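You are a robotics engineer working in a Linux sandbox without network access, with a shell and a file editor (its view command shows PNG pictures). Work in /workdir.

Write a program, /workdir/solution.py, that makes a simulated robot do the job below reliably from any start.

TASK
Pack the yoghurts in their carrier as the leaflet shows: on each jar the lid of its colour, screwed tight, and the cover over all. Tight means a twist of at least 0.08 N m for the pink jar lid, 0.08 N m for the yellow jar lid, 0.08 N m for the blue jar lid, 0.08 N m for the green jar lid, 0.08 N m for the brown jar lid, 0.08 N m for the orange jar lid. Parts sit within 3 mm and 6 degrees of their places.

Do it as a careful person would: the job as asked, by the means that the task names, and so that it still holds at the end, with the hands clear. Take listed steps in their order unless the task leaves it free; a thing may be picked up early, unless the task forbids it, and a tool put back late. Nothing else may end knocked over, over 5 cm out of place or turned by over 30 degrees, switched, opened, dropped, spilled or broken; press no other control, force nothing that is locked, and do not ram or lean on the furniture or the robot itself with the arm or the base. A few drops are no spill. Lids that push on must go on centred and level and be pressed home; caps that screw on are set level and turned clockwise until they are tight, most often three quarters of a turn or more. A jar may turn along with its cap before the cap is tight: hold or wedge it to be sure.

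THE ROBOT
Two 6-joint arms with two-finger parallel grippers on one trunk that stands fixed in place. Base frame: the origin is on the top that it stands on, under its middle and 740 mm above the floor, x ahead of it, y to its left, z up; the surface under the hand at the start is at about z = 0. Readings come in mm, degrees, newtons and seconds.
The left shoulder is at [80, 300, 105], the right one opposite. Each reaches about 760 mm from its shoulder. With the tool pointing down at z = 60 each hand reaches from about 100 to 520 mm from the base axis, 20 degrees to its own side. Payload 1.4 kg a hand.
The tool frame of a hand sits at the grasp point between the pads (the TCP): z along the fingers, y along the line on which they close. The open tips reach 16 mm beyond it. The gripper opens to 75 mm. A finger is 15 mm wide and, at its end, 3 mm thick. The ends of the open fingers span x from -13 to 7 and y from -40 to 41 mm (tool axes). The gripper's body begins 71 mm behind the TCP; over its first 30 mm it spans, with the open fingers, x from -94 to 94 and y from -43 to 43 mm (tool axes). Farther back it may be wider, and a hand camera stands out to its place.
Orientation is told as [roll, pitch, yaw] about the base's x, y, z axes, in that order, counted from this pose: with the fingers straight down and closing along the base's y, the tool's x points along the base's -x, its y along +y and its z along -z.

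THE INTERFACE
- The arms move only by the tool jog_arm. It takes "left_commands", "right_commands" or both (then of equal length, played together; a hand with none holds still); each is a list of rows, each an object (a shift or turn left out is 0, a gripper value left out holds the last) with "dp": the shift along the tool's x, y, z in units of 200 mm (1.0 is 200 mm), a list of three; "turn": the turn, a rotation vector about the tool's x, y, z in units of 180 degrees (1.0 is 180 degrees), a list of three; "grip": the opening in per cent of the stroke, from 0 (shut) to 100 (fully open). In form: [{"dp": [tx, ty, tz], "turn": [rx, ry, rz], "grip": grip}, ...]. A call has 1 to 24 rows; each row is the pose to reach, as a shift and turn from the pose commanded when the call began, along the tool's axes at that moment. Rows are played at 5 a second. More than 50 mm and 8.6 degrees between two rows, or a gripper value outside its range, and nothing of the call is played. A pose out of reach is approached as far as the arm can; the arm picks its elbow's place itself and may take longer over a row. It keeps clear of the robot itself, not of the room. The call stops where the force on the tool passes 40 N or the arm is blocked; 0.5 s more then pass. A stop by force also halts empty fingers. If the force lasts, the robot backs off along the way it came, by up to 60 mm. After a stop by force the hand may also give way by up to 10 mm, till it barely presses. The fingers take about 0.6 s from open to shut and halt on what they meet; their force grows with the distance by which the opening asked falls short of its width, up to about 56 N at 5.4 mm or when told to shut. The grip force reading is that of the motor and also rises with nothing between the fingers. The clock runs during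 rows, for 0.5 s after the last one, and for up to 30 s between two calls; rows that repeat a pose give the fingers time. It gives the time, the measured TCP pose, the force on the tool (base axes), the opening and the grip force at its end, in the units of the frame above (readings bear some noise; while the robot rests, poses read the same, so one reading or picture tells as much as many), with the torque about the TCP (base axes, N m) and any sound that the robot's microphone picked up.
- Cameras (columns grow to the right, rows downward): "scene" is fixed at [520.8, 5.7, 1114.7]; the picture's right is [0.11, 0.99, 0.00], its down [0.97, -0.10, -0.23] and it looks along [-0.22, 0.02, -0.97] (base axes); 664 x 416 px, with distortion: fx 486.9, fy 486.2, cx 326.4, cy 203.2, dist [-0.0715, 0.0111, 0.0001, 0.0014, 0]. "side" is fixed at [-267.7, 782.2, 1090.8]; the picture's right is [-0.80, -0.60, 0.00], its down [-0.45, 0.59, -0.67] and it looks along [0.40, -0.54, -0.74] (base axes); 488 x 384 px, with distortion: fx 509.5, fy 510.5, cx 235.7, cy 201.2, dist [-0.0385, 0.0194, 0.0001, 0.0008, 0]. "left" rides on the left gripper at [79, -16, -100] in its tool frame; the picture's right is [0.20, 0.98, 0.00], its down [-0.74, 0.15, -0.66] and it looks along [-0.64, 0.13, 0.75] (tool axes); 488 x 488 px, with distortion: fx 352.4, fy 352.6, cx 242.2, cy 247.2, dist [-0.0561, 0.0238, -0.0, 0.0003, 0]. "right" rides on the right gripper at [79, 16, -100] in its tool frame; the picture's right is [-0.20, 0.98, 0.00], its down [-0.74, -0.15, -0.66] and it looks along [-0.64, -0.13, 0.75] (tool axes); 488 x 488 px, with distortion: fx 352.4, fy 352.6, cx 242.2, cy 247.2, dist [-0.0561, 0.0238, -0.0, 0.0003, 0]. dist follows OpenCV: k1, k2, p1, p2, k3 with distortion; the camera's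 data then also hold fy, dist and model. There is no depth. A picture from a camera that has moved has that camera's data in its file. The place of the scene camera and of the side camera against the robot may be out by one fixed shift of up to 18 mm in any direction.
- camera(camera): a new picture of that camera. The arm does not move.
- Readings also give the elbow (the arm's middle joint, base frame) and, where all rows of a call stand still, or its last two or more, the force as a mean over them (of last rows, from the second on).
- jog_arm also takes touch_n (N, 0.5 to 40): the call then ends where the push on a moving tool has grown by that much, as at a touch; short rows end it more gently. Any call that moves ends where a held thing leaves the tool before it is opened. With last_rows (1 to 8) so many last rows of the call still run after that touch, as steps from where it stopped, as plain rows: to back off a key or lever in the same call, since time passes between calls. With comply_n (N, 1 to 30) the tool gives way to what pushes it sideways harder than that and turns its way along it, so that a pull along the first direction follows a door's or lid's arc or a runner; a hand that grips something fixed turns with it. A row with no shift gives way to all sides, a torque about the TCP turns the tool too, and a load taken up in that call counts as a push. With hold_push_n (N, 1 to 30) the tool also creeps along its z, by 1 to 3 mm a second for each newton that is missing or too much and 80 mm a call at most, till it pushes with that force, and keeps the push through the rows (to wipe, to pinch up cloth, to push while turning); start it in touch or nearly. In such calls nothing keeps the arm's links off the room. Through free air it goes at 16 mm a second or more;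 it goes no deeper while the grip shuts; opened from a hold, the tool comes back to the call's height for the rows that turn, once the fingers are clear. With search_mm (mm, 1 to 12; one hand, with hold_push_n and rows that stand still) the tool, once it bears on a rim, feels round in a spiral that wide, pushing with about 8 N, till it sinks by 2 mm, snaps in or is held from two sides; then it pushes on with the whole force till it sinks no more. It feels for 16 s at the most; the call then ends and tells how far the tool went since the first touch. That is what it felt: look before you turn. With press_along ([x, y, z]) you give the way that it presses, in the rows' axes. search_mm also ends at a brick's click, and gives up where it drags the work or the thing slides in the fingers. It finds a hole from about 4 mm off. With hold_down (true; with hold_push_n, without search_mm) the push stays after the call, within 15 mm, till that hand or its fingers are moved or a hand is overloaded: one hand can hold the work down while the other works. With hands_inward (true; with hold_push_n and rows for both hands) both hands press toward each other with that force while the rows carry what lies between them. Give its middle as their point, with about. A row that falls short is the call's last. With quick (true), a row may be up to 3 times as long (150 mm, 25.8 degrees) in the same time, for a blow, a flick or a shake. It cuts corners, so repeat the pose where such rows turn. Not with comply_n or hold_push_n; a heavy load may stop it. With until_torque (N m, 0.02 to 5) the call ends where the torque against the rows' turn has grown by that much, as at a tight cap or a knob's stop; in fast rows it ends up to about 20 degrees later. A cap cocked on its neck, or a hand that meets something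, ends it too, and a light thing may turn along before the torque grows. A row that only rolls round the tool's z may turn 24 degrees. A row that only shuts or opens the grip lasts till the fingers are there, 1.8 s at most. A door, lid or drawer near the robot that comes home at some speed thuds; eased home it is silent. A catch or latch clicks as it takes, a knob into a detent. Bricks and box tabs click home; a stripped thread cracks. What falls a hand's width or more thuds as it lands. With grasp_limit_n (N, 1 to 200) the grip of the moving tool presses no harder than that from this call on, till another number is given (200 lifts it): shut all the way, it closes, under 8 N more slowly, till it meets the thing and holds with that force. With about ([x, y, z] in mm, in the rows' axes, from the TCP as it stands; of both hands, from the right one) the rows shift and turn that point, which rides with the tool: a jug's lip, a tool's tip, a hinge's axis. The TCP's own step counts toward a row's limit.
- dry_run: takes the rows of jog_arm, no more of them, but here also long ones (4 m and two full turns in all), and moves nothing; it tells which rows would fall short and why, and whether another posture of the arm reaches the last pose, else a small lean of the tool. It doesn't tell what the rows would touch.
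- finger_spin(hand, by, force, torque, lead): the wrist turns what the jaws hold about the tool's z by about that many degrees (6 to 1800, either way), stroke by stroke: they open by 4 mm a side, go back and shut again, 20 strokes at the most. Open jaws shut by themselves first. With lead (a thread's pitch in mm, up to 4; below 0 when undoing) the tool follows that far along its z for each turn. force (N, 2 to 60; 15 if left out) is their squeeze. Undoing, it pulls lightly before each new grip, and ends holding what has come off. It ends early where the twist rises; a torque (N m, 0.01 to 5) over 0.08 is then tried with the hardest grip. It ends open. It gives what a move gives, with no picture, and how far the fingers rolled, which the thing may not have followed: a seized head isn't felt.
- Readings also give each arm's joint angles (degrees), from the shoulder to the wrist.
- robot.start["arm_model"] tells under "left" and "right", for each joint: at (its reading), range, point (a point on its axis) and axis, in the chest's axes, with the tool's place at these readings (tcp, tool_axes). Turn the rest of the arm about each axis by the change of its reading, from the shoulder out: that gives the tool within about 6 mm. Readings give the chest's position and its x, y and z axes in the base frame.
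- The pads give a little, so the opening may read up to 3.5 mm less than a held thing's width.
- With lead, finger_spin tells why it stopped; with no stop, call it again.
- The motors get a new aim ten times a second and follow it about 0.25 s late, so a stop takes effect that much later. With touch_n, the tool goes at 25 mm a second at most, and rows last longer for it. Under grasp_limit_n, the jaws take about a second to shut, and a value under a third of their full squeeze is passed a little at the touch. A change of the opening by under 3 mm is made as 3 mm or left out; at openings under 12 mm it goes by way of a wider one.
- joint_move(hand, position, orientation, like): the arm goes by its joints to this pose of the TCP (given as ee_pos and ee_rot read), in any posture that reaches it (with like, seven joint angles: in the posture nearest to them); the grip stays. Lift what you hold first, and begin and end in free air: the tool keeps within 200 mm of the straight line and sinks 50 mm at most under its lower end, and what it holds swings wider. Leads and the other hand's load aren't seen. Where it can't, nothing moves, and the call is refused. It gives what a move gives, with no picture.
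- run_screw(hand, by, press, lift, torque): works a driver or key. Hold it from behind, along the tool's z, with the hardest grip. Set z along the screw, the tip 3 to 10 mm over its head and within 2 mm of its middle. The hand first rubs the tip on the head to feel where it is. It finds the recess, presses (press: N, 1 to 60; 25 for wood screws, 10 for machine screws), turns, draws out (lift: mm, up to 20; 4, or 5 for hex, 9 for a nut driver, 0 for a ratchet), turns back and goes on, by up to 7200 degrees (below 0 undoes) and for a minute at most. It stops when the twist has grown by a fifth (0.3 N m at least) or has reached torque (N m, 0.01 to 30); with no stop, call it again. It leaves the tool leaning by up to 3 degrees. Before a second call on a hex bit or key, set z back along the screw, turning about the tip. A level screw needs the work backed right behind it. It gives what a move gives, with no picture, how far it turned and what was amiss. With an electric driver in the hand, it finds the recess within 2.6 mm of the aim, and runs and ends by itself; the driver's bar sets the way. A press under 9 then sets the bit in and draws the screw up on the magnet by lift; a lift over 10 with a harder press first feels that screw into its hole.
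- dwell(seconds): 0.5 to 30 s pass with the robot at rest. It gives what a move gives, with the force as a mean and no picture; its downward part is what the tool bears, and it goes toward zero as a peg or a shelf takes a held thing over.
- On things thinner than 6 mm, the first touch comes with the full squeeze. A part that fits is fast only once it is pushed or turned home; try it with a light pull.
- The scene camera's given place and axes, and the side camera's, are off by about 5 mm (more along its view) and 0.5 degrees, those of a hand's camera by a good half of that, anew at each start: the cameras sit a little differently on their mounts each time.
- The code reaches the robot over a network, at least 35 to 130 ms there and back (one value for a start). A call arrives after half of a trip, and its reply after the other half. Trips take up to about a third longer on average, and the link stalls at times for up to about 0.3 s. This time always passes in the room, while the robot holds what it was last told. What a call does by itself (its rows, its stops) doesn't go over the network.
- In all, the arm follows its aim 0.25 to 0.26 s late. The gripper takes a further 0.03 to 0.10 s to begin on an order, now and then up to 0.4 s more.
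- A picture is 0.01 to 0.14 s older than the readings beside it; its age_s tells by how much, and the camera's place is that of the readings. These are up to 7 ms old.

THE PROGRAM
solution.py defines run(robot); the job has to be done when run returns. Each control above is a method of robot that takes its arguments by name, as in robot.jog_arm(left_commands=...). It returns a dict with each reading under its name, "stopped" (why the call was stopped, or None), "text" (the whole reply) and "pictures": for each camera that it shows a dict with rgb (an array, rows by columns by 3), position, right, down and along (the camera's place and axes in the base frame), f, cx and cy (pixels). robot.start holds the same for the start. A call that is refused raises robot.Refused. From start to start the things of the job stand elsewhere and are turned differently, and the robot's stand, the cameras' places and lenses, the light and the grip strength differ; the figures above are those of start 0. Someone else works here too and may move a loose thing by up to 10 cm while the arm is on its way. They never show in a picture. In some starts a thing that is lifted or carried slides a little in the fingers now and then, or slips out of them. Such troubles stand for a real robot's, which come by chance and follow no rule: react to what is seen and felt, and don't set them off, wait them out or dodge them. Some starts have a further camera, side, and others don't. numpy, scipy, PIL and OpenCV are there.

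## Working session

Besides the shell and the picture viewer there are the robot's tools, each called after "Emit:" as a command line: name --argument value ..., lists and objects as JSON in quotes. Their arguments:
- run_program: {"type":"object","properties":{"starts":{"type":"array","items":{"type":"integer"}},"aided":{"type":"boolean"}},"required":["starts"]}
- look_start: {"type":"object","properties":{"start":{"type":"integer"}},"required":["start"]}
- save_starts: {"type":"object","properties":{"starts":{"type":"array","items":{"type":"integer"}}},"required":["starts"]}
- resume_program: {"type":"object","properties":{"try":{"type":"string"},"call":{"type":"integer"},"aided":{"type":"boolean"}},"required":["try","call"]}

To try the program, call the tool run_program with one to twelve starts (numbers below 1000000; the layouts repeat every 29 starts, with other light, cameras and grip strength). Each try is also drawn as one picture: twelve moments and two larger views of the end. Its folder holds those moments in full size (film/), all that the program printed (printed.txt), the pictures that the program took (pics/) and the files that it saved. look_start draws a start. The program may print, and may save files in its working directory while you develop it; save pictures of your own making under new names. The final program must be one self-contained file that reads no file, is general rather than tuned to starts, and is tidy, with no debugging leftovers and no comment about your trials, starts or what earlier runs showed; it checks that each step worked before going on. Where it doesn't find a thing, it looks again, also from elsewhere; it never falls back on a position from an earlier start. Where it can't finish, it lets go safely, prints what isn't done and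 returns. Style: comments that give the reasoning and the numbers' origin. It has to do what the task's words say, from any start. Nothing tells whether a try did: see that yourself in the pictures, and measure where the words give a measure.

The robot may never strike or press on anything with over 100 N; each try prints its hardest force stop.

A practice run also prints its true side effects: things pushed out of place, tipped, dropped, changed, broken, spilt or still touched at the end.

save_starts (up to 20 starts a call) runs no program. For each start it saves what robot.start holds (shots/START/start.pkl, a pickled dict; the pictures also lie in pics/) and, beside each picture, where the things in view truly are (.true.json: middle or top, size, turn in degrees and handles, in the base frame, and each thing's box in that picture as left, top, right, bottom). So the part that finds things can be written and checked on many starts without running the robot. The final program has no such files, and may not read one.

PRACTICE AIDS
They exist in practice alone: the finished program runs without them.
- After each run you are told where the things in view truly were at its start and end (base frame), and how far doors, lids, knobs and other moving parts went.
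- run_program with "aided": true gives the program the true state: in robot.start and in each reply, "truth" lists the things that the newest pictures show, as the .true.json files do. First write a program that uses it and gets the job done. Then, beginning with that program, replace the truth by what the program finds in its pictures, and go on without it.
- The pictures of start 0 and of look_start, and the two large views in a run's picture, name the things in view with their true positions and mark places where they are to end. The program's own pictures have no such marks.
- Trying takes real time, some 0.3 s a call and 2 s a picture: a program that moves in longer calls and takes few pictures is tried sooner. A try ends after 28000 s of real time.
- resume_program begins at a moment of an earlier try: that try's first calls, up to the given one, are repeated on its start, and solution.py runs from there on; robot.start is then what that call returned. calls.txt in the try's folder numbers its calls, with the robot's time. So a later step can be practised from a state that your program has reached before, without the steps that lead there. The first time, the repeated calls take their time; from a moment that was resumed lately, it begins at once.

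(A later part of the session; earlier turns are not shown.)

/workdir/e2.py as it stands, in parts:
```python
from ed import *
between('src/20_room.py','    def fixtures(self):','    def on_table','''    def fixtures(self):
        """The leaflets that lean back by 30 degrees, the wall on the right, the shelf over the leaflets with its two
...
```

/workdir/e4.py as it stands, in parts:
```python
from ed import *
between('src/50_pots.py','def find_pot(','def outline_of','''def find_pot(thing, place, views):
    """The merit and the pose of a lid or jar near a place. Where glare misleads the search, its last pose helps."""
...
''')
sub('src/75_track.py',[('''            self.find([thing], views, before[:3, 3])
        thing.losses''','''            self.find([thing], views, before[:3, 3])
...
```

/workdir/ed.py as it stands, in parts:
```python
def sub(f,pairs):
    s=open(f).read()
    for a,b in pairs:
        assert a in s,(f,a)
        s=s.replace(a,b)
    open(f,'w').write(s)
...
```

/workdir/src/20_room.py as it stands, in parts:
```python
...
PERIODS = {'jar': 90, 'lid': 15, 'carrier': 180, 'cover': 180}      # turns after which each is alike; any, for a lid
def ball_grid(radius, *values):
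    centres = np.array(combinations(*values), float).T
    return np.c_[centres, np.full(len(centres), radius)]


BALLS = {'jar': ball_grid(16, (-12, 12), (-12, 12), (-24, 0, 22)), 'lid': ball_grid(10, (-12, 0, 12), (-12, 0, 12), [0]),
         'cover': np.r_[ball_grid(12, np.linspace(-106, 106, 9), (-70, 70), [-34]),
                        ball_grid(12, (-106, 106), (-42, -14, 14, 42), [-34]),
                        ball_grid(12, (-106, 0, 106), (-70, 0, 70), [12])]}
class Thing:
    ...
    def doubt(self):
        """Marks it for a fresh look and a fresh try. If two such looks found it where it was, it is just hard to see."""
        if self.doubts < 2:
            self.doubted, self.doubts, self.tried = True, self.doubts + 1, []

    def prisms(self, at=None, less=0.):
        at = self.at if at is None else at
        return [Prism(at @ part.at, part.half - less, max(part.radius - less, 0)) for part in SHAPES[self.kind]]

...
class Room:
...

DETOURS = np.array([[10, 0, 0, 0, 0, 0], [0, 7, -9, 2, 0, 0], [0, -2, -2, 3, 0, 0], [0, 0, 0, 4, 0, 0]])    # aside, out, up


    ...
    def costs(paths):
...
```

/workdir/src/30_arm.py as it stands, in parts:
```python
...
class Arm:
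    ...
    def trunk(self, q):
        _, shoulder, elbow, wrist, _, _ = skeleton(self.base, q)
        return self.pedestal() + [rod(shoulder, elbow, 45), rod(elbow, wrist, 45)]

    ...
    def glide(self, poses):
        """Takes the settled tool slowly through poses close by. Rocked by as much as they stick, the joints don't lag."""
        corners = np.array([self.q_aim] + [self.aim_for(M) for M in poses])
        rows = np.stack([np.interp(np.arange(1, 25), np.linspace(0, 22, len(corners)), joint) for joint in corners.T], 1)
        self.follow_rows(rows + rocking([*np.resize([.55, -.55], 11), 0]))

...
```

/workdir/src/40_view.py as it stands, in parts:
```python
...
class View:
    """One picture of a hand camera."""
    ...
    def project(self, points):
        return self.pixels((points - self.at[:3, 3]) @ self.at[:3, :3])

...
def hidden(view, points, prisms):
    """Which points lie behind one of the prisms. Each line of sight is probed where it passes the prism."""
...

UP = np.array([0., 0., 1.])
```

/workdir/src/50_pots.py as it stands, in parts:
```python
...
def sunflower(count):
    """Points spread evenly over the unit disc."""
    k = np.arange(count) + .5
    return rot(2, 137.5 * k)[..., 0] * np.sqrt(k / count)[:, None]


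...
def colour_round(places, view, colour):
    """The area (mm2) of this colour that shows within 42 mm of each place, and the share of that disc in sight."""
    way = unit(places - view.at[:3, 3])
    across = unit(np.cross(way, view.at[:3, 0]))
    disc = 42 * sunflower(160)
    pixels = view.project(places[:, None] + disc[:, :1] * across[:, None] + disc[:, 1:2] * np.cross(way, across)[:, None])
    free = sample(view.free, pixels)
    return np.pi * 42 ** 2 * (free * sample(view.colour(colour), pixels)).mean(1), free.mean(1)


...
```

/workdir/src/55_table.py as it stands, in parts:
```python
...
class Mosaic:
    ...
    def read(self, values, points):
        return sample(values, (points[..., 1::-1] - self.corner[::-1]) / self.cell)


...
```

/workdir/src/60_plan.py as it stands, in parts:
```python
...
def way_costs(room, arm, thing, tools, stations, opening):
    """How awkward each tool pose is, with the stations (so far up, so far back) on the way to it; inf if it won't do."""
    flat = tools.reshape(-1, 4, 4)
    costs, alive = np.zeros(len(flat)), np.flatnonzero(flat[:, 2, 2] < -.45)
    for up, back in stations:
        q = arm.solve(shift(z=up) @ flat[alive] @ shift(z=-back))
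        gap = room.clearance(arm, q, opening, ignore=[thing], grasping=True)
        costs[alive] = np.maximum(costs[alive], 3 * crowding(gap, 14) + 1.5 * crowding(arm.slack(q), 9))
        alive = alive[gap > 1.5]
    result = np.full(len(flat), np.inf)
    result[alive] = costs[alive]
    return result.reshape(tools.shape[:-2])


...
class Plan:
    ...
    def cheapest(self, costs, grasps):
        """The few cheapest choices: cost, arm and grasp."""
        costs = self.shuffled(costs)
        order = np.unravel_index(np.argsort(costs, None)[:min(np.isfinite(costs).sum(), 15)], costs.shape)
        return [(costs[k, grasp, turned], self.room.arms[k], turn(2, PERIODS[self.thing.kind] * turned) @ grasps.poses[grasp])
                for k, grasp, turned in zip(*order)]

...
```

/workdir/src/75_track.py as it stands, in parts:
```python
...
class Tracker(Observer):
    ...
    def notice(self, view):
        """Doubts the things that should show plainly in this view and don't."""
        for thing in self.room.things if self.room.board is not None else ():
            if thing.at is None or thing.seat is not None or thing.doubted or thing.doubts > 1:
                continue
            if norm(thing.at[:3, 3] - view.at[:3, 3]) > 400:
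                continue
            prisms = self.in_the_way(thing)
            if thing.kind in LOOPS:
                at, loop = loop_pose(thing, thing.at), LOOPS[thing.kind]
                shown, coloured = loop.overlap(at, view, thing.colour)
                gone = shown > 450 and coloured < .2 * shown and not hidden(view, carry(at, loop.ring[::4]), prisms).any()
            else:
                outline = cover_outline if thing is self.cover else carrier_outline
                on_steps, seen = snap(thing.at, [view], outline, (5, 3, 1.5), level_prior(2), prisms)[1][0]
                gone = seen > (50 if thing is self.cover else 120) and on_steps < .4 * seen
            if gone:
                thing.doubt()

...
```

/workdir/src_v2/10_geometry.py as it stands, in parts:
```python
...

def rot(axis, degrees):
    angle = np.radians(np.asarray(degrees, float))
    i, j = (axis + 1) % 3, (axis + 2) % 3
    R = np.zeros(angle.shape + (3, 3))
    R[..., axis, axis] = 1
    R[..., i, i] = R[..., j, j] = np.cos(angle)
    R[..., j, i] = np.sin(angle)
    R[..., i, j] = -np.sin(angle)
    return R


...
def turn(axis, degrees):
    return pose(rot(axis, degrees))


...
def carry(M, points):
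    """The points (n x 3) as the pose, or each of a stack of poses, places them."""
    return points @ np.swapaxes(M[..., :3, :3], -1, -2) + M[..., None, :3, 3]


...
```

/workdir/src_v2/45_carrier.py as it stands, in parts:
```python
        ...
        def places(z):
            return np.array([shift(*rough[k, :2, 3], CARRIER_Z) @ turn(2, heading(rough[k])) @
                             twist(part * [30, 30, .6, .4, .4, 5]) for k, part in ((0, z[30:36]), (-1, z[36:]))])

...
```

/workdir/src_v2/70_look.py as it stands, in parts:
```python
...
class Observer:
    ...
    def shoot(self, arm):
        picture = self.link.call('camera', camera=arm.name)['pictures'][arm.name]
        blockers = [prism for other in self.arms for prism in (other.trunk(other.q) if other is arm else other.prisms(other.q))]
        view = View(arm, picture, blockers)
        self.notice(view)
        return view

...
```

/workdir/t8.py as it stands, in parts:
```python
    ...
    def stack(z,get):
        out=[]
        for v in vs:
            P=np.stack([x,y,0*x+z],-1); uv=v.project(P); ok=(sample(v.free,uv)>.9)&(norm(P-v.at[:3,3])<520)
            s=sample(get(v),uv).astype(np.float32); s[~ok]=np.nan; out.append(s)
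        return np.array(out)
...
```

```bash
cd /workdir && cat src/80_pack.py; cat build.sh; cat ed.py
```

```text
# ---------------------------------------------------------------- doing the job

RIM = {'jar': 30., 'lid': 10.5, 'cover': 10.}   # how high over its seat each kind stands if it misses the opening
ENTRY = {'jar': 18., 'lid': 0., 'cover': -4.}   # the height first aimed at: the soft arm then pushes with 5 N at most
STUCK = {'jar': 25., 'lid': 7.5, 'cover': 4.}   # a lid that has gone over the neck rests on the thread, at 4.5
STALL = .15                                     # N m; a stroke stops when the torque has grown by this much
FIRM = .17                                      # N m; the 0.08 that the task asks for, plus the wrist's own friction
THREAD = 455.                                   # as measured, a lid gets tight after so many degrees
POCKET_PLAY = 4.5                               # and its jar then turns along by so many, until the pocket stops it
STROKE = np.arange(3.75, 180, 7.5)              # the turns of a stroke's rows; the first step also takes up the lag
EMPTY = 6.                                      # fingers closer than this hold nothing


def thread_height(lid):
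    return max(1 - lid.turned / THREAD, 0) * (LID_LOOSE - LID_TIGHT)


def succeeds(step, *arguments):
    """A fit to a useless picture can also fail in the arithmetic, and that is a setback like any other."""
    try:
        step(*arguments)
    except (Trouble, ArithmeticError, LookupError, ValueError, cv2.error) as trouble:
        print(trouble)
        return False
    return True


class Packer(Tracker):
    """Brings each thing to its seat, looking before every step and checking after it."""

    def seat(self, thing):
        return self.carrier.at @ seat_of(thing)

    def height(self, arm):
        """How high over its seat the held thing is."""
        return (inv(self.seat(arm.held)) @ arm.tool @ arm.grip)[2, 3]

    def is_seated(self, thing, at):
        """A jar that is not home is off by a centimetre or more, and one on its head shows its band that much too
        low. If the cover is not home, a corner of it stands that much too high."""
        off = inv(self.seat(thing)) @ at
        if thing is self.cover:
            return norm(off[:2, 3]) < 7 and off[2, 3] + abs(off[2, :2]) @ COVER_HALF[:2] < 6
        return norm(off[:2, 3]) < 8 and abs(off[2, 3]) < 6 and tilt(off) < 8

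    def check_surroundings(self, place):
        for thing in self.room.things:
            if thing.doubted and thing.at is not None and min(p.distance(place) for p in thing.prisms()) < 170:
                raise Trouble(f'the {thing.name} is not where it was')

    def check_carrier(self, view):
        if not self.track_carrier(view):
            self.carrier.doubt()
        if self.carrier.doubted:
            raise Trouble('the carrier is not where it was')

    def holder(self, thing):
        return next((arm for arm in self.arms if arm.held is thing), None)

    def check_hold(self, arm, squarely=True):
        """A thing that was taken askew, or has slid to its neck, can still be carried and set down."""
        thing = arm.held
        if arm.width < EMPTY:
            raise Trouble(f'the {thing.name} is not in the hand')
        if not arm.holds_squarely and squarely:
            raise Trouble(f'the {thing.name} is not held squarely')
        if arm.holds_squarely and thing.askew(arm.grip) > 4:
            arm.grip = thing.squared(arm.grip)

    def release(self, arm, opening):
        thing, at = arm.held, arm.tool @ arm.grip
        arm.set_opening(opening)
        arm.held, thing.at = None, at

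    def shut(self, arm, thing):
        grip = inv(arm.tool) @ thing.at
        arm.set_opening(0, grasp_limit_n=GRASPS[thing.kind].force)
        arm.held, arm.grip, thing.at = thing, shift(y=-grip[1, 3]) @ grip, None         # shutting has centred it
        if not arm.holds_squarely and (thing.askew(grip) < 5 or arm.width < 44):
            self.release(arm, opening_for(thing, grip))
            thing.doubted = thing.seat is None
            raise Trouble(f'the fingers did not shut on the {thing.name} as they should')
        self.check_hold(arm, False)

    def grasp(self, arm, thing, grasp):
        """Takes the hand from the standoff to its grasp and shuts it there. The last look may have shown that there
        is less room than was planned for, and then the grasp gives way a little."""
        aside, back, pitch = changes = combinations((0, -3, 3), (0, 2), (0, -5, 5))
        tools = thing.at @ grasp @ shift(0, aside, -back) @ turn(1, pitch)
        costs = way_costs(self.room, arm, thing, tools, BACKING_OUT[:2], opening_for(thing, inv(grasp)))
        if np.isinf(costs.min()):
            raise Trouble(f'the way to the {thing.name} is not free')
        arm.steer(tools[np.argmin(costs + 1.2 * np.count_nonzero(changes, 0))])
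        self.shut(arm, thing)

    def take(self, arm, thing, grasp, views):
        self.travel(arm, arm.solve(thing.at @ grasp @ shift(z=-STANDOFF)), opening_for(thing, inv(grasp)))
        for leeway in 10, 5:
            before, views = thing.at, views + [self.shoot(arm)]
            if not self.track(thing, views) or norm((thing.at - before)[:3, 3]) > leeway:
                thing.doubt()
            self.check_surroundings(before[:3, 3])
            arm.steer(thing.at @ grasp @ shift(z=-30), 4)
        self.grasp(arm, thing, grasp)
        if thing is self.cover:
            arm.nudge(z=50, step=8)
        else:
            arm.nudge(z=12, step=6)
            arm.straight(arm.forward(arm.q_aim) @ shift(z=12 - STANDOFF))
        view = self.look_at_load(arm)
        if view and thing.kind == 'jar':
            arm.grip = inv(view.tool) @ self.weigh_mouth(thing, view.tool @ arm.grip, [view])

    def look_at_load(self, arm):
        """Gives the view, if it shows the held lid or jar well."""
        self.check_hold(arm, False)
        view = None if arm.has_cover else self.shoot(arm)
        return view if view and self.track_held(view) else None

    def let_go(self, arm, opening):
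        """Eases the strain in the soft arm first, or the hand would jump as it opens."""
        arm.held.doubts = 0
        arm.straight(arm.tool)
        self.release(arm, opening)
        arm.straight(arm.tool @ shift(z=-STANDOFF))

    def set_down(self, arm, at):
        thing = arm.held
        self.travel(arm, arm.solve(shift(z=8) @ at @ inv(arm.grip) @ shift(z=10 - STANDOFF)))
        self.look_at_load(arm)
        self.check_surroundings(at[:3, 3])
        arm.steer(shift(z=14) @ at @ inv(arm.grip))
        arm.nudge(z=-24 if thing.kind == 'jar' else -20, step=5)        # a jar's weight has to leave the arm too
        self.let_go(arm, opening_for(thing, arm.grip))
        thing.at = at

    def watch_cover(self, holder, guess):
        """The cover fills the picture of the hand that holds it, so the other arm looks at it and the carrier,
        from another side in each attempt. Once the cover is down it hides the carrier."""
        watcher = next(arm for arm in self.arms if arm is not holder)
        seat = self.seat(self.cover)[:3, 3]
        views = [] if watcher.parked else [self.shoot(watcher)]
        for _ in range(3):
            if not views:
                views = self.look_closely(seat + 15 * UP, self.cover, self.watched_from, watcher)
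                self.watched_from += [view.at[:3, 3] for view in views]
            if views:
                if guess[2, 3] > seat[2] + 40:
                    self.check_carrier(views[0])
                at = self.track_cover(views.pop(), guess, holder.tool if holder.held else None)
                if at is not None:
                    return at
        raise Trouble('the cover was not seen over the carrier')

    def look_at_work(self, arm):
        """One picture shows both the held thing and the carrier, so that the errors of the arm that takes it cancel."""
        self.check_hold(arm)
        if arm.has_cover:
            arm.grip = inv(arm.tool) @ self.watch_cover(arm, arm.tool @ arm.grip)
        else:
            view = self.shoot(arm)
            self.track_held(view)
            self.check_carrier(view)

    def over_seat(self, arm, turned, height):
        """The tool's pose when it holds its thing so high over the seat, and turned so far against it."""
        return self.seat(arm.held) @ shift(z=height) @ turn(2, turned) @ inv(arm.grip)

    def approach(self, arm, turned):
        """Brings the held thing over its seat, with a look at the carrier from a safe height first."""
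        hover = HOVER[arm.held.kind]
        lookouts = raised(arm.solve(self.over_seat(arm, turned, hover)), np.arange(2, 24, 2))
        good = (altitude(arm, lookouts, arm.load()) > SAFE_HEIGHT + 4) & (arm.slack(lookouts) > 0)
        self.travel(arm, lookouts[np.argmax(good)])
        self.look_at_work(arm)
        self.move(arm, arm.solve(self.over_seat(arm, turned, hover)))
        self.line_up(arm, turned, hover)

    def line_up(self, arm, turned, height):
        """What is left after this is small enough to be put right on the way down."""
        for _ in range(3):
            arm.settle(self.over_seat(arm, turned, height))
            self.look_at_work(arm)
            off = untwist(inv(self.over_seat(arm, turned, height) @ arm.grip) @ arm.tool @ arm.grip)
            if norm(off[:2]) < 3 and norm(off[3:]) < 2:
                return

    def sink(self, arm, turned, height):
        arm.glide([self.over_seat(arm, turned, z) for z in np.linspace(self.height(arm), height, 4)])

    def feel_round(self, arm):
        """Rubs the thing round on the rim. The circles are wide, as friction keeps it some 5 mm behind its aim."""
        share = np.arange(1, 49) / 48
        radius, way = 10 * np.sin(np.pi * share), 4 * 2 * np.pi * share
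        middle = pose(p=(arm.tool @ arm.grip)[:3, 3])
        moves = shift(radius * np.cos(way), radius * np.sin(way)) @ turn(2, .25 * radius * np.sin(2.5 * way))
        q = arm.solve(middle @ moves @ inv(middle) @ arm.forward(arm.q_aim))
        if np.isfinite(q).all():
            arm.follow_rows(arm.clamp(q))

    def insert(self, arm, turned):
        thing = arm.held
        self.sink(arm, turned, ENTRY[thing.kind])
        if self.height(arm) > STUCK[thing.kind]:
            self.feel_round(arm)
        if self.height(arm) > STUCK[thing.kind] and not arm.has_cover:
            raise Trouble(f'the {thing.name} stands on the rim')

    def seat_jar(self, arm, turned):
        jar = arm.held
        self.insert(arm, turned)
        arm.nudge(z=-self.height(arm) - 6, step=5)
        if self.height(arm) > 5:                # it may have slid down in the fingers
            self.look_at_work(arm)
        if self.height(arm) > 5:
            raise Trouble(f'the {jar.name} sticks in its pocket')
        self.let_go(arm, 62)
        view = self.shoot(arm)
        self.track_carrier(view)
        jar.at = self.seat(jar) @ turn(2, turned)
        if refit(jar, jar.at, [view], staying_near(jar.at, 1.5, 1), self.in_the_way(jar), (3, 2, 1))[1] < .4:
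            jar.doubted = True
            raise Trouble(f'the {jar.name} is not seen in its pocket')
        jar.seat = seat_of(jar)

    def seat_cover(self, arm, turned):
        self.insert(arm, turned)
        self.look_at_work(arm)
        if not self.is_seated(self.cover, arm.tool @ arm.grip):
            self.feel_round(arm)
            self.look_at_work(arm)
        if not self.is_seated(self.cover, arm.tool @ arm.grip):
            raise Trouble('the cover is not down on the carrier')
        self.let_go(arm, FULL_OPENING)
        self.cover.at = self.watch_cover(arm, self.cover.at)
        if not self.is_seated(self.cover, self.cover.at):
            raise Trouble('the cover did not stay down')
        self.cover.seat = seat_of(self.cover)

    def arc(self, arm, lid, start, angles):
        """Joint angles that take the tool from a pose clockwise round a lid's axis, as far as there is room."""
        seat = self.seat(lid)
        tools = seat @ turn(2, -angles) @ inv(seat) @ start
        q = arm.solve(tools)
        gap = self.room.clearance(arm, q, GRASPS['lid'].opening, ignore=[lid, self.jars[lid.colour]])
        return q[np.cumprod((gap > 0) & (arm.slack(arm.solve(tools @ shift(z=-STANDOFF))) > -1)) > 0]

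    def stroke(self, arm):
        """The rows of a clockwise stroke. It aims 3 mm low, to push lightly and to follow the lid down its thread."""
        seat = self.seat(arm.held)
        start = inv(seat) @ arm.tool
        start[:3, 3] -= (*(start @ arm.grip)[:2, 3], 3)
        return self.arc(arm, arm.held, seat @ start, STROKE)

    def swing_back(self, arm):
        """Opens the fingers, goes back round the lid and takes it again."""
        lid, grasp = arm.held, inv(arm.grip)
        middle = inv(self.seat(lid)) @ arm.tool @ arm.grip
        expected = thread_height(lid)
        lid.at = self.seat(lid) @ shift(z=np.clip(middle[2, 3], expected - 2, expected + 2)) @ turn(2, heading(middle))
        q = self.arc(arm, lid, lid.at @ grasp, -STROKE[STROKE < 60 + max(THREAD - lid.turned, 0)])
        arm.held = None
        arm.set_opening(GRASPS['lid'].opening)
        if len(q) < 4:
            raise Trouble(f'there is no room to turn the {lid.name}')
        lid.at = lid.at @ turn(2, STROKE[len(q) - 1])
        arm.follow_rows(q)
        arm.steer(lid.at @ grasp, 2.5)
        self.shut(arm, lid)

    def tighten(self, arm):
        """Turns the lid until it resists firmly at the end of two strokes in a row. The wrist's friction can feign a
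        stop, so only short strokes that run to their end count. They can't harm the thread, as the pads slip at about
        0.25 N m. A lid that resists well before the thread's end has to do so again in a fresh grip."""
        lid, firm, stopped = arm.held, 0, None
        for _ in range(30):
            short = stopped or firm
            if len(self.stroke(arm)) < (2 if short else 4) or firm == 2:
                self.swing_back(arm)
            q, before = self.stroke(arm), arm.tool
            if len(q) < 2:
                break
            stopped = arm.play(q[[0, 1, 1]]) if short else arm.play(q, until_torque=STALL)
            lid.turned += wrap(-heading(arm.tool @ inv(before)) - 90, 360) + 90
            self.check_hold(arm)
            firm = firm + 1 if not stopped and arm.reading('wrist_torque')[2] > FIRM else 0
            if firm > (1 if lid.turned > THREAD - 30 else 3):
                lid.tight, seat = True, self.seat(lid)
                arm.straight(seat @ turn(2, POCKET_PLAY) @ inv(seat) @ arm.tool)        # squares the jar again
                return self.let_go(arm, GRASPS['lid'].opening)
            if lid.turned > 2 * THREAD:
                lid.seat, lid.turned = None, 0.
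                raise Trouble(f'the {lid.name} does not catch on its thread')
        raise Trouble(f'the {lid.name} does not get tight')

    def seat_lid(self, arm, turned):
        self.insert(arm, turned)
        arm.held.seat = seat_of(arm.held)
        self.tighten(arm)

    def regrip_lid(self, lid):
        """Takes a lid that is on its jar in the way that allows the longest stroke."""
        options, grasps = [], GRASPS['lid']
        for arm in self.arms:
            costs = way_costs(self.room, arm, lid, variants(lid, self.seat(lid)[None], grasps.poses)[0], BACKING_OUT,
                              grasps.opening)
            costs += grasps.costs[:, None] + 4 * crowding(stroke_steps(costs), 12) + arm.parked
            grasp, turned = np.unravel_index(np.argmin(costs), costs.shape)
            options.append((costs.min(), arm, variants(lid, pose()[None], grasps.poses)[0, grasp, turned]))
        _, arm, grasp = min(options, key=lambda option: option[0])
        self.travel(arm, arm.solve(self.seat(lid) @ grasp @ shift(z=-STANDOFF)), grasps.opening)
        self.check_carrier(self.shoot(arm))
        lid.at = self.seat(lid) @ shift(z=thread_height(lid))
        self.grasp(arm, lid, grasp)
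        return arm

    def fetch(self, plan):
        """Takes a thing from where it lies, after a look by the arm that is to take it and from another side."""
        thing = plan.thing
        arm, grasp = plan.pick() or (None, None)
        camera = [] if arm is None else [(thing.at @ grasp @ shift(z=-STANDOFF) @ told_eye(arm.side))[:3, 3]]
        views = self.locate(thing, arm, camera)
        choice = plan.pick()
        if choice is not None:
            thing.tried.append((choice[0], thing.at @ choice[1]))
            self.take(choice[0], thing, choice[1], views)
            thing.tried.clear()
        return choice and choice[0]

    def deliver(self, arm, plan, may_pack):
        thing, (packs, at) = arm.held, plan.place(arm, may_pack and arm.holds_squarely)
        if at is None:
            raise Trouble(f'there is no place for the {thing.name}')
        if not packs:
            return self.set_down(arm, at)
        turned = heading(inv(self.seat(thing)) @ at)
        self.approach(arm, turned)
        {'jar': self.seat_jar, 'lid': self.seat_lid, 'cover': self.seat_cover}[thing.kind](arm, turned)

    def make_room(self, thing, setbacks):
        """Sets aside a loose thing without which this one could be taken."""
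        loose = [other for other in self.room.things if other not in (thing, self.carrier) and other.seat is None
                 and other.at is not None and norm((other.at - thing.at)[:3, 3]) < 260]
        for other in sorted(loose, key=lambda other: norm((other.at - thing.at)[:3, 3])):
            at, other.at = other.at, None
            helps = Plan(self.room, thing, self.seat(thing)).pick()
            other.at = at
            plan = Plan(self.room, other, None, setbacks, thing.at[:3, 3])
            if helps and plan.pick() and self.fetch(plan):
                return self.deliver(self.holder(other), plan, False)
        raise Trouble(f'there is no way to take the {thing.name}')

    def empty_hands(self, setbacks, but=None):
        for arm in self.arms:
            if arm.held not in (None, but):
                self.deliver(arm, Plan(self.room, arm.held, None, setbacks), False)

    def back_off(self, arm):
        """After trouble the hand rises. It first lets go of a lid that is on its thread, which would take the jar
        along, and opens if it has lost its load."""
        thing = arm.held
        if thing and thing.seat is not None:
            self.release(arm, GRASPS[thing.kind].opening)
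        elif thing:
            arm.set_opening(0, grasp_limit_n=GRASPS[thing.kind].force)
            if arm.width < EMPTY:
                self.release(arm, 40)
                thing.at[2, 3], thing.doubted, thing.evidence = min(thing.at[2, 3], 60), True, 0.
        start, shares = arm.tool, np.array([.3, .6, 1])
        if altitude(arm, arm.q, arm.load()) < SAFE_HEIGHT:
            for up, back in ([(68, 0)] if arm.has_cover else []) + (
                    [(40, 0), (25, 20), (0, 40)] if arm.held else [(0, 45), (20, 25), (30, 0)]):
                q = arm.solve(shift(z=up * shares) @ start @ shift(z=-back * shares))
                if (arm.slack(q) > 0).all():
                    return arm.play(arm.rows_along([arm.q_aim, arm.solve(start), *q], 12))

    def persist(self, step, done, attempts):
        """Repeats a step, which is told the number of setbacks so far, until something is done."""
        setbacks = 0
        for _ in range(attempts):
            if not done() and not succeeds(step, setbacks):
                setbacks += 1
                for arm in self.arms:
                    succeeds(self.back_off, arm)

    def advance(self, thing, setbacks):
        """Does whatever comes next on a thing's way into the carrier."""
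        self.review()
        self.empty_hands(setbacks, but=thing)
        if thing.seat is not None:
            return self.tighten(self.regrip_lid(thing))
        arm = self.holder(thing)
        if not arm and thing.at is None:
            self.locate(thing)
        if not arm and thing.kind != 'lid' and self.is_seated(thing, thing.at):
            thing.seat = seat_of(thing)
            return
        plan = Plan(self.room, thing, self.seat(thing), setbacks)
        thing.misses = thing.misses + 1 if arm else 0
        arm = arm or self.fetch(plan)
        if not arm:
            return self.make_room(thing, setbacks)
        self.deliver(arm, plan, thing.misses < (6 if arm.has_cover else 3))        # then a fresh grip may help

    def pack(self, thing):
        thing.losses = 0
        self.persist(lambda setbacks: self.advance(thing, setbacks), lambda: thing.done or thing.losses > 1, 14)
        self.carrier.doubts = 0

    def pack_all(self):
        """In the leaflet's order: the jars, their lids, the cover. What fails gets a second chance before the next
        stage, as it may be easier once its neighbours are gone."""
        for stage in self.jars, self.lids:
            for thing in 2 * list(stage.values()):
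                if not thing.done and (stage is self.jars or self.jars[thing.colour].done):
                    self.pack(thing)
        if all(lid.done for lid in self.lids.values()):
            self.pack(self.cover)

    def finish(self):
        """Leaves the hands empty and out of the way."""
        self.persist(self.empty_hands, lambda: len(self.free_arms()) == len(self.arms), 6)
        for arm in self.free_arms():
            self.persist(lambda _: self.park(arm), lambda: arm.parked, 3)


def run(robot):
    packer = Packer(robot)
    packer.persist(lambda _: packer.survey(), lambda: packer.room.board is not None, 2)
    if packer.room.board is not None:
        packer.pack_all()
    packer.finish()
    undone = [thing.name for thing in (*packer.jars.values(), *packer.lids.values(), packer.cover) if not thing.done]
    print('Not done: ' + ', '.join(undone) if undone else 'All is packed.')
#!/bin/bash
# usage: build.sh            -> the plain program;  build.sh dev/a.py dev/b.py -> with practice hooks appended
cd /workdir; cat src/*.py "$@" > solution.py; python3 -m py_compile solution.py && wc -l solution.py
def sub(f,pairs):
    s=open(f).read()
    for a,b in pairs:
        assert a in s,(f,a)
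        s=s.replace(a,b)
    open(f,'w').write(s)
def between(f,a,b,new):
    s=open(f).read(); i=s.index(a); j=s.index(b,i) if b else len(s); open(f,'w').write(s[:i]+new+s[j:])
```

```bash
cd /workdir && cat > w1.py <<'EOF'
from ed import sub
sub('src/20_room.py',[
("""BALLS = {'jar': ball_grid(16, (-12, 12), (-12, 12), (-24, 0, 22)), 'lid': ball_grid(10, (-12, 0, 12), (-12, 0, 12), [0]),
""","""BALLS = {'jar': ball_grid(16, (-12, 12), (-12, 12), (-24, 0, 22)),
         'lid': ball_grid(10, (-12, 0, 12), (-12, 0, 12), [0]),
"""),
("Marks it for a fresh look and a fresh try. If two such looks found it where it was, it is just hard to see.","Marks it for a fresh look and try. If two such looks found it where it was, it is just hard to see."),
("""DETOURS = np.array([[10, 0, 0, 0, 0, 0], [0, 7, -9, 2, 0, 0], [0, -2, -2, 3, 0, 0], [0, 0, 0, 4, 0, 0]])    # aside, out, up
""","""# Changes of the joint angles that take the hand aside, out and up, and that tip it.
DETOURS = np.array([[10, 0, 0, 0, 0, 0], [0, 7, -9, 2, 0, 0], [0, -2, -2, 3, 0, 0], [0, 0, 0, 4, 0, 0]])
"""),
])
sub('src/30_arm.py',[
("Takes the settled tool slowly through poses close by. Rocked by as much as they stick, the joints don't lag.","Takes the settled tool slowly through poses close by. Rocked as much as they stick, the joints don't lag."),
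("""        rows = np.stack([np.interp(np.arange(1, 25), np.linspace(0, 22, len(corners)), joint) for joint in corners.T], 1)
""","""        times = np.linspace(0, 22, len(corners))
        rows = np.stack([np.interp(np.arange(1, 25), times, joint) for joint in corners.T], 1)
"""),
])
sub('src/50_pots.py',[
("""    disc = 42 * sunflower(160)
    pixels = view.project(places[:, None] + disc[:, :1] * across[:, None] + disc[:, 1:2] * np.cross(way, across)[:, None])
""","""    disc = 42 * sunflower(160)[:, :2] @ np.stack([across, np.cross(way, across)], 1)
    pixels = view.project(places[:, None] + disc)
"""),
])
sub('src/60_plan.py',[
("How awkward each tool pose is, with the stations (so far up, so far back) on the way to it; inf if it won't do.","How awkward each tool pose is, with the stations (so far up and back) on the way to it; inf if it won't do."),
("""        return [(costs[k, grasp, turned], self.room.arms[k], turn(2, PERIODS[self.thing.kind] * turned) @ grasps.poses[grasp])
""","""        period = PERIODS[self.thing.kind]
        return [(costs[k, grasp, turned], self.room.arms[k], turn(2, period * turned) @ grasps.poses[grasp])
"""),
])
sub('src/70_look.py',[
("""        blockers = [prism for other in self.arms for prism in (other.trunk(other.q) if other is arm else other.prisms(other.q))]
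        view = View(arm, picture, blockers)
""","""        others = [prism for other in self.arms if other is not arm for prism in other.prisms(other.q)]
        view = View(arm, picture, arm.trunk(arm.q) + others)
"""),
])
sub('src/75_track.py',[
("""                gone = shown > 450 and coloured < .2 * shown and not hidden(view, carry(at, loop.ring[::4]), prisms).any()
""","""                plain = shown > 450 and not hidden(view, carry(at, loop.ring[::4]), prisms).any()
                gone = plain and coloured < .2 * shown
"""),
])
s=open('src/40_view.py').read()
assert s.endswith("\n\nUP = np.array([0., 0., 1.])\n")
open('src/40_view.py','w').write(s[:-len("\n\nUP = np.array([0., 0., 1.])\n")])
sub('src/10_geometry.py',[("""
def rot(axis, degrees):""","""
UP = np.array([0., 0., 1.])


def rot(axis, degrees):""")])
EOF
python3 w1.py && awk 'length>120{print FILENAME": "FNR": "$0}' src/*.py; tail -5 src/40_view.py; head -12 src/10_geometry.py; cat dev/rec.py; ./build.sh dev/rec.py; (time python3 mock.py 2) 2>&1 | tail -8
```

```text
        half = abs(normal[::-1]) @ (half_x, half_y)
        for t in np.linspace(5 - half, half - 5, max(int(2 * half / spacing), 2)):
            points.append((*(middle + normal * (half_x, half_y) + t * abs(normal[::-1])), z))
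            normals.append((*normal, 0.))
    return np.array(points), np.array(normals)
import collections
import itertools
import re

import cv2
import numpy as np
from scipy.optimize import least_squares
from scipy.spatial.transform import Rotation


# ---------------------------------------------------------------- geometry
# Lengths are mm and angles degrees throughout. A pose is a 4 x 4 matrix; most helpers also take stacks of them.


# ---- practice hooks
import builtins, pickle, time, traceback, os, functools, resource
np.set_printoptions(precision=1, suppress=True, linewidth=220)
_REC, _T0, _P = [], time.time(), [None]
def print(*a):
    if len(a) == 1 and isinstance(a[0], Exception) and not isinstance(a[0], Trouble): a = ('!!!', traceback.format_exc())
    open('log.txt', 'a').write(f'[{len(_REC)}] ' + ' '.join(f'{x:.2f}' if isinstance(x, float) else str(x) for x in a) + '\n')
def _put(e):
    _REC.append(0)
    with open('rec.pkl', 'ab') as f: pickle.dump(e, f)
    if len(_REC) > _MAXCALLS or time.time() - _T0 > _MAXREAL: raise SystemExit('practice limit')
_MAXCALLS, _MAXREAL = 1300, 3300
def _state():
    p = _P[0]
    return dict(arms={a.name: dict(offsets=a.offsets, mount=a.mount, base=a.base, white=a.white, aim=a.aim, aim_known=a.aim_known, first_q=a.first_q, landmark=a.landmark, grip=a.grip, held=a.held and a.held.name) for a in p.arms},
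                things={t.name: (t.at, t.seat, t.doubted, t.doubts) for t in p.room.things}, room=(p.room.board, p.room.right_edge, p.room.leaflets))
_call = Link.call
def _rec_call(self, control, **kw):
    t0 = time.time(); st = _state()
    if time.process_time() > 900: raise SystemExit('practice cpu limit')
    try: reply = _call(self, control, **kw)
    except Trouble as e:
        _put(dict(control=control, kw=kw, refused=str(e), state=st)); raise
    d = {k: v for k, v in reply.items() if k not in ('pictures', 'arm_model')}
    pics = {c: dict(p, rgb=cv2.imencode('.png', p['rgb'])[1]) for c, p in (reply.get('pictures') or {}).items()}
    _put(dict(control=control, kw=kw, reply=d, pics=pics, real=time.time() - t0, tag=getattr(self, 'tag', ''), state=st))
    for t in reply.get('truth') or []: self.truth[t['name']] = t
    for l in reply.get('text', '').split('\n'):
        if any(w in l for w in ('leant', 'out of reach', 'sound', 'heard', 'thud', 'crack')): print('!!', l[:200])
    if reply.get('stopped') and 'until_torque' not in kw: print('!! stopped', reply['stopped'])
    return reply
Link.call = _rec_call
_init = Observer.__init__
def _rec_init(self, robot):
    _init(self, robot); _P[0] = self; self.link.tag = ''; self.link.truth = {t['name']: t for t in robot.start.get('truth') or []}
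    _put(dict(control='start', kw={}, reply={k: v for k, v in robot.start.items() if k not in ('pictures', 'arm_model')},
                     pics={c: dict(p, rgb=cv2.imencode('.png', p['rgb'])[1]) for c, p in (robot.start.get('pictures') or {}).items()}))
Observer.__init__ = _rec_init
def _dump(): pass
def _tn(t): return {'jar': f'{t.colour} yoghurt jar', 'lid': f'{t.colour} jar lid', 'cover': 'carrier cover', 'carrier': 'yoghurt carrier'}[t.kind]
def _err(t, at=None):
    at = t.at if at is None else at
    T = _P[0].link.truth.get(_tn(t))
    if at is None: return f'{t.name}: unknown'
    s = f'{t.name} {at[:3, 3].round()} tilt {tilt(at):.0f}'
    return s + (f" err {(at[:3, 3] - T['centre']).round()} truetilt {T['tilt']}" if T else '')
def _rel(t):
    T, C = (_P[0].link.truth.get(_tn(x)) for x in (t, _P[0].carrier))
    if not T or not C: return ''
    y = C['yaw'] + 180 * round((heading(_P[0].carrier.at) - C['yaw']) / 180)
    return f"true off seat {(np.array(T['centre']) - C['centre']) @ rot(2, y) - seat_of(t)[:3, 3]} yaw {wrap(T['yaw'] - C['yaw'], 90):.0f} tilt {T['tilt']}"
def _trace(cls, name, before=None, after=None):
    f = getattr(cls, name, None)
    if f is None: return
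    @functools.wraps(f)
    def g(self, *a, **k):
        link = _P[0].link; old = getattr(link, 'tag', ''); link.tag = old + '/' + name
        if before: print(name, before(self, *a, **k))
        try: r = f(self, *a, **k)
        finally: link.tag = old
        if after:
            s = after(self, r, *a, **k)
            if s: print(name, '->', s)
        return r
    setattr(cls, name, g)
def _pitch(t, grasp): return f'pitch {np.degrees(np.arctan2(grasp[2, 0], -grasp[2, 2])):.0f} h {grasp[2, 3]:.0f}'
_trace(Packer, 'survey', after=lambda s, r: '\n   ' + '\n   '.join(_err(t) + (' doubted' if t.doubted else '') for t in s.room.things))
_trace(Packer, 'pack', lambda s, t: f'==== {t.name} real {time.time() - _T0:.0f} cpu {time.process_time():.0f} mem {resource.getrusage(0).ru_maxrss // 1000}', lambda s, r, t: f'{t.done} {_rel(t)}')
_trace(Packer, 'find', lambda s, things, *a, **k: [t.name for t in things][:3])
_trace(Packer, 'locate', after=lambda s, r, t, *a, **k: f'{len(r)} views ' + _err(t))
_trace(Packer, 'take', lambda s, arm, t, g, v: f'{arm.name} {_pitch(t, g)} askew {t.askew(inv(g)):.0f}', lambda s, r, arm, t, g, v: f'w {arm.width} {_pitch(t, inv(arm.grip))} grip {arm.grip[:3, 3]} ' + _err(t, arm.tool @ arm.grip))
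_trace(Packer, 'set_down', lambda s, arm, at: f'{at[:3, 3]} tilt {tilt(at):.0f}')
_trace(Packer, 'look_at_work', after=lambda s, r, arm: f'off seat {(inv(s.seat(arm.held)) @ arm.tool @ arm.grip)[:3, 3]} tilt {tilt(inv(s.seat(arm.held)) @ arm.tool @ arm.grip):.1f} yaw {wrap(heading(inv(s.seat(arm.held)) @ arm.tool @ arm.grip), 90):.1f} grip {arm.grip[:3, 3]} {_pitch(0, inv(arm.grip))} | {_rel(arm.held)}')
_trace(Packer, 'track_held', after=lambda s, r, v: '' if r else 'not seen')
_trace(Packer, 'make_room', lambda s, t, k: t.name)
for _n in ('line_up', 'approach', 'seat_jar', 'seat_lid', 'seat_cover', 'tighten', 'swing_back', 'regrip_lid', 'calibrate_on_carrier', 'review', 'back_off', 'fetch', 'watch_cover'): _trace(Packer, _n)
_hd = lambda s, arm: (lambda o: f'at {o[:3, 3]} tilt {tilt(o):.1f} yaw {wrap(heading(o), 90):.1f} F {arm.reading("ft_force")}')(inv(s.seat(arm.held)) @ arm.tool @ arm.grip)
_trace(Packer, 'sink', after=lambda s, r, arm, *a: _hd(s, arm))
_trace(Packer, 'feel_round', after=lambda s, r, arm, *a: _hd(s, arm))
_play = Arm.play
def _rec_play(self, q, opening=None, **o):
    b = self.tool; r = _play(self, q, opening, **o)
    if self.link.tag.endswith('tighten') and self.held: print('   stroke', len(q), 'turned', -heading(self.tool @ inv(b)), 'before', self.held.turned, (r or '')[:18], 'h', _P[0].height(self), self.reading('wrist_torque'), 'w', self.width)
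    return r
Arm.play = _rec_play
_run = run
def run(robot):
    try: _run(robot)
    except BaseException: print(traceback.format_exc())
    print(f'END real {time.time() - _T0:.0f} cpu {time.process_time():.0f}'); _dump()
2792 solution.py
2 pi:l0 ye:r15 bl:r15 gr:r90~15>(302,-180,t90)r45 br:l45>(252,220,t0)l0 or:r15 pi:l40 ye:r20 bl:r50>(265,-192,t0)r20 gr:l30 br:r20 or:r0>(228,-205,t0)r10 C:l24 | 38s

real	0m39.493s
user	0m39.179s
sys	0m0.563s
```

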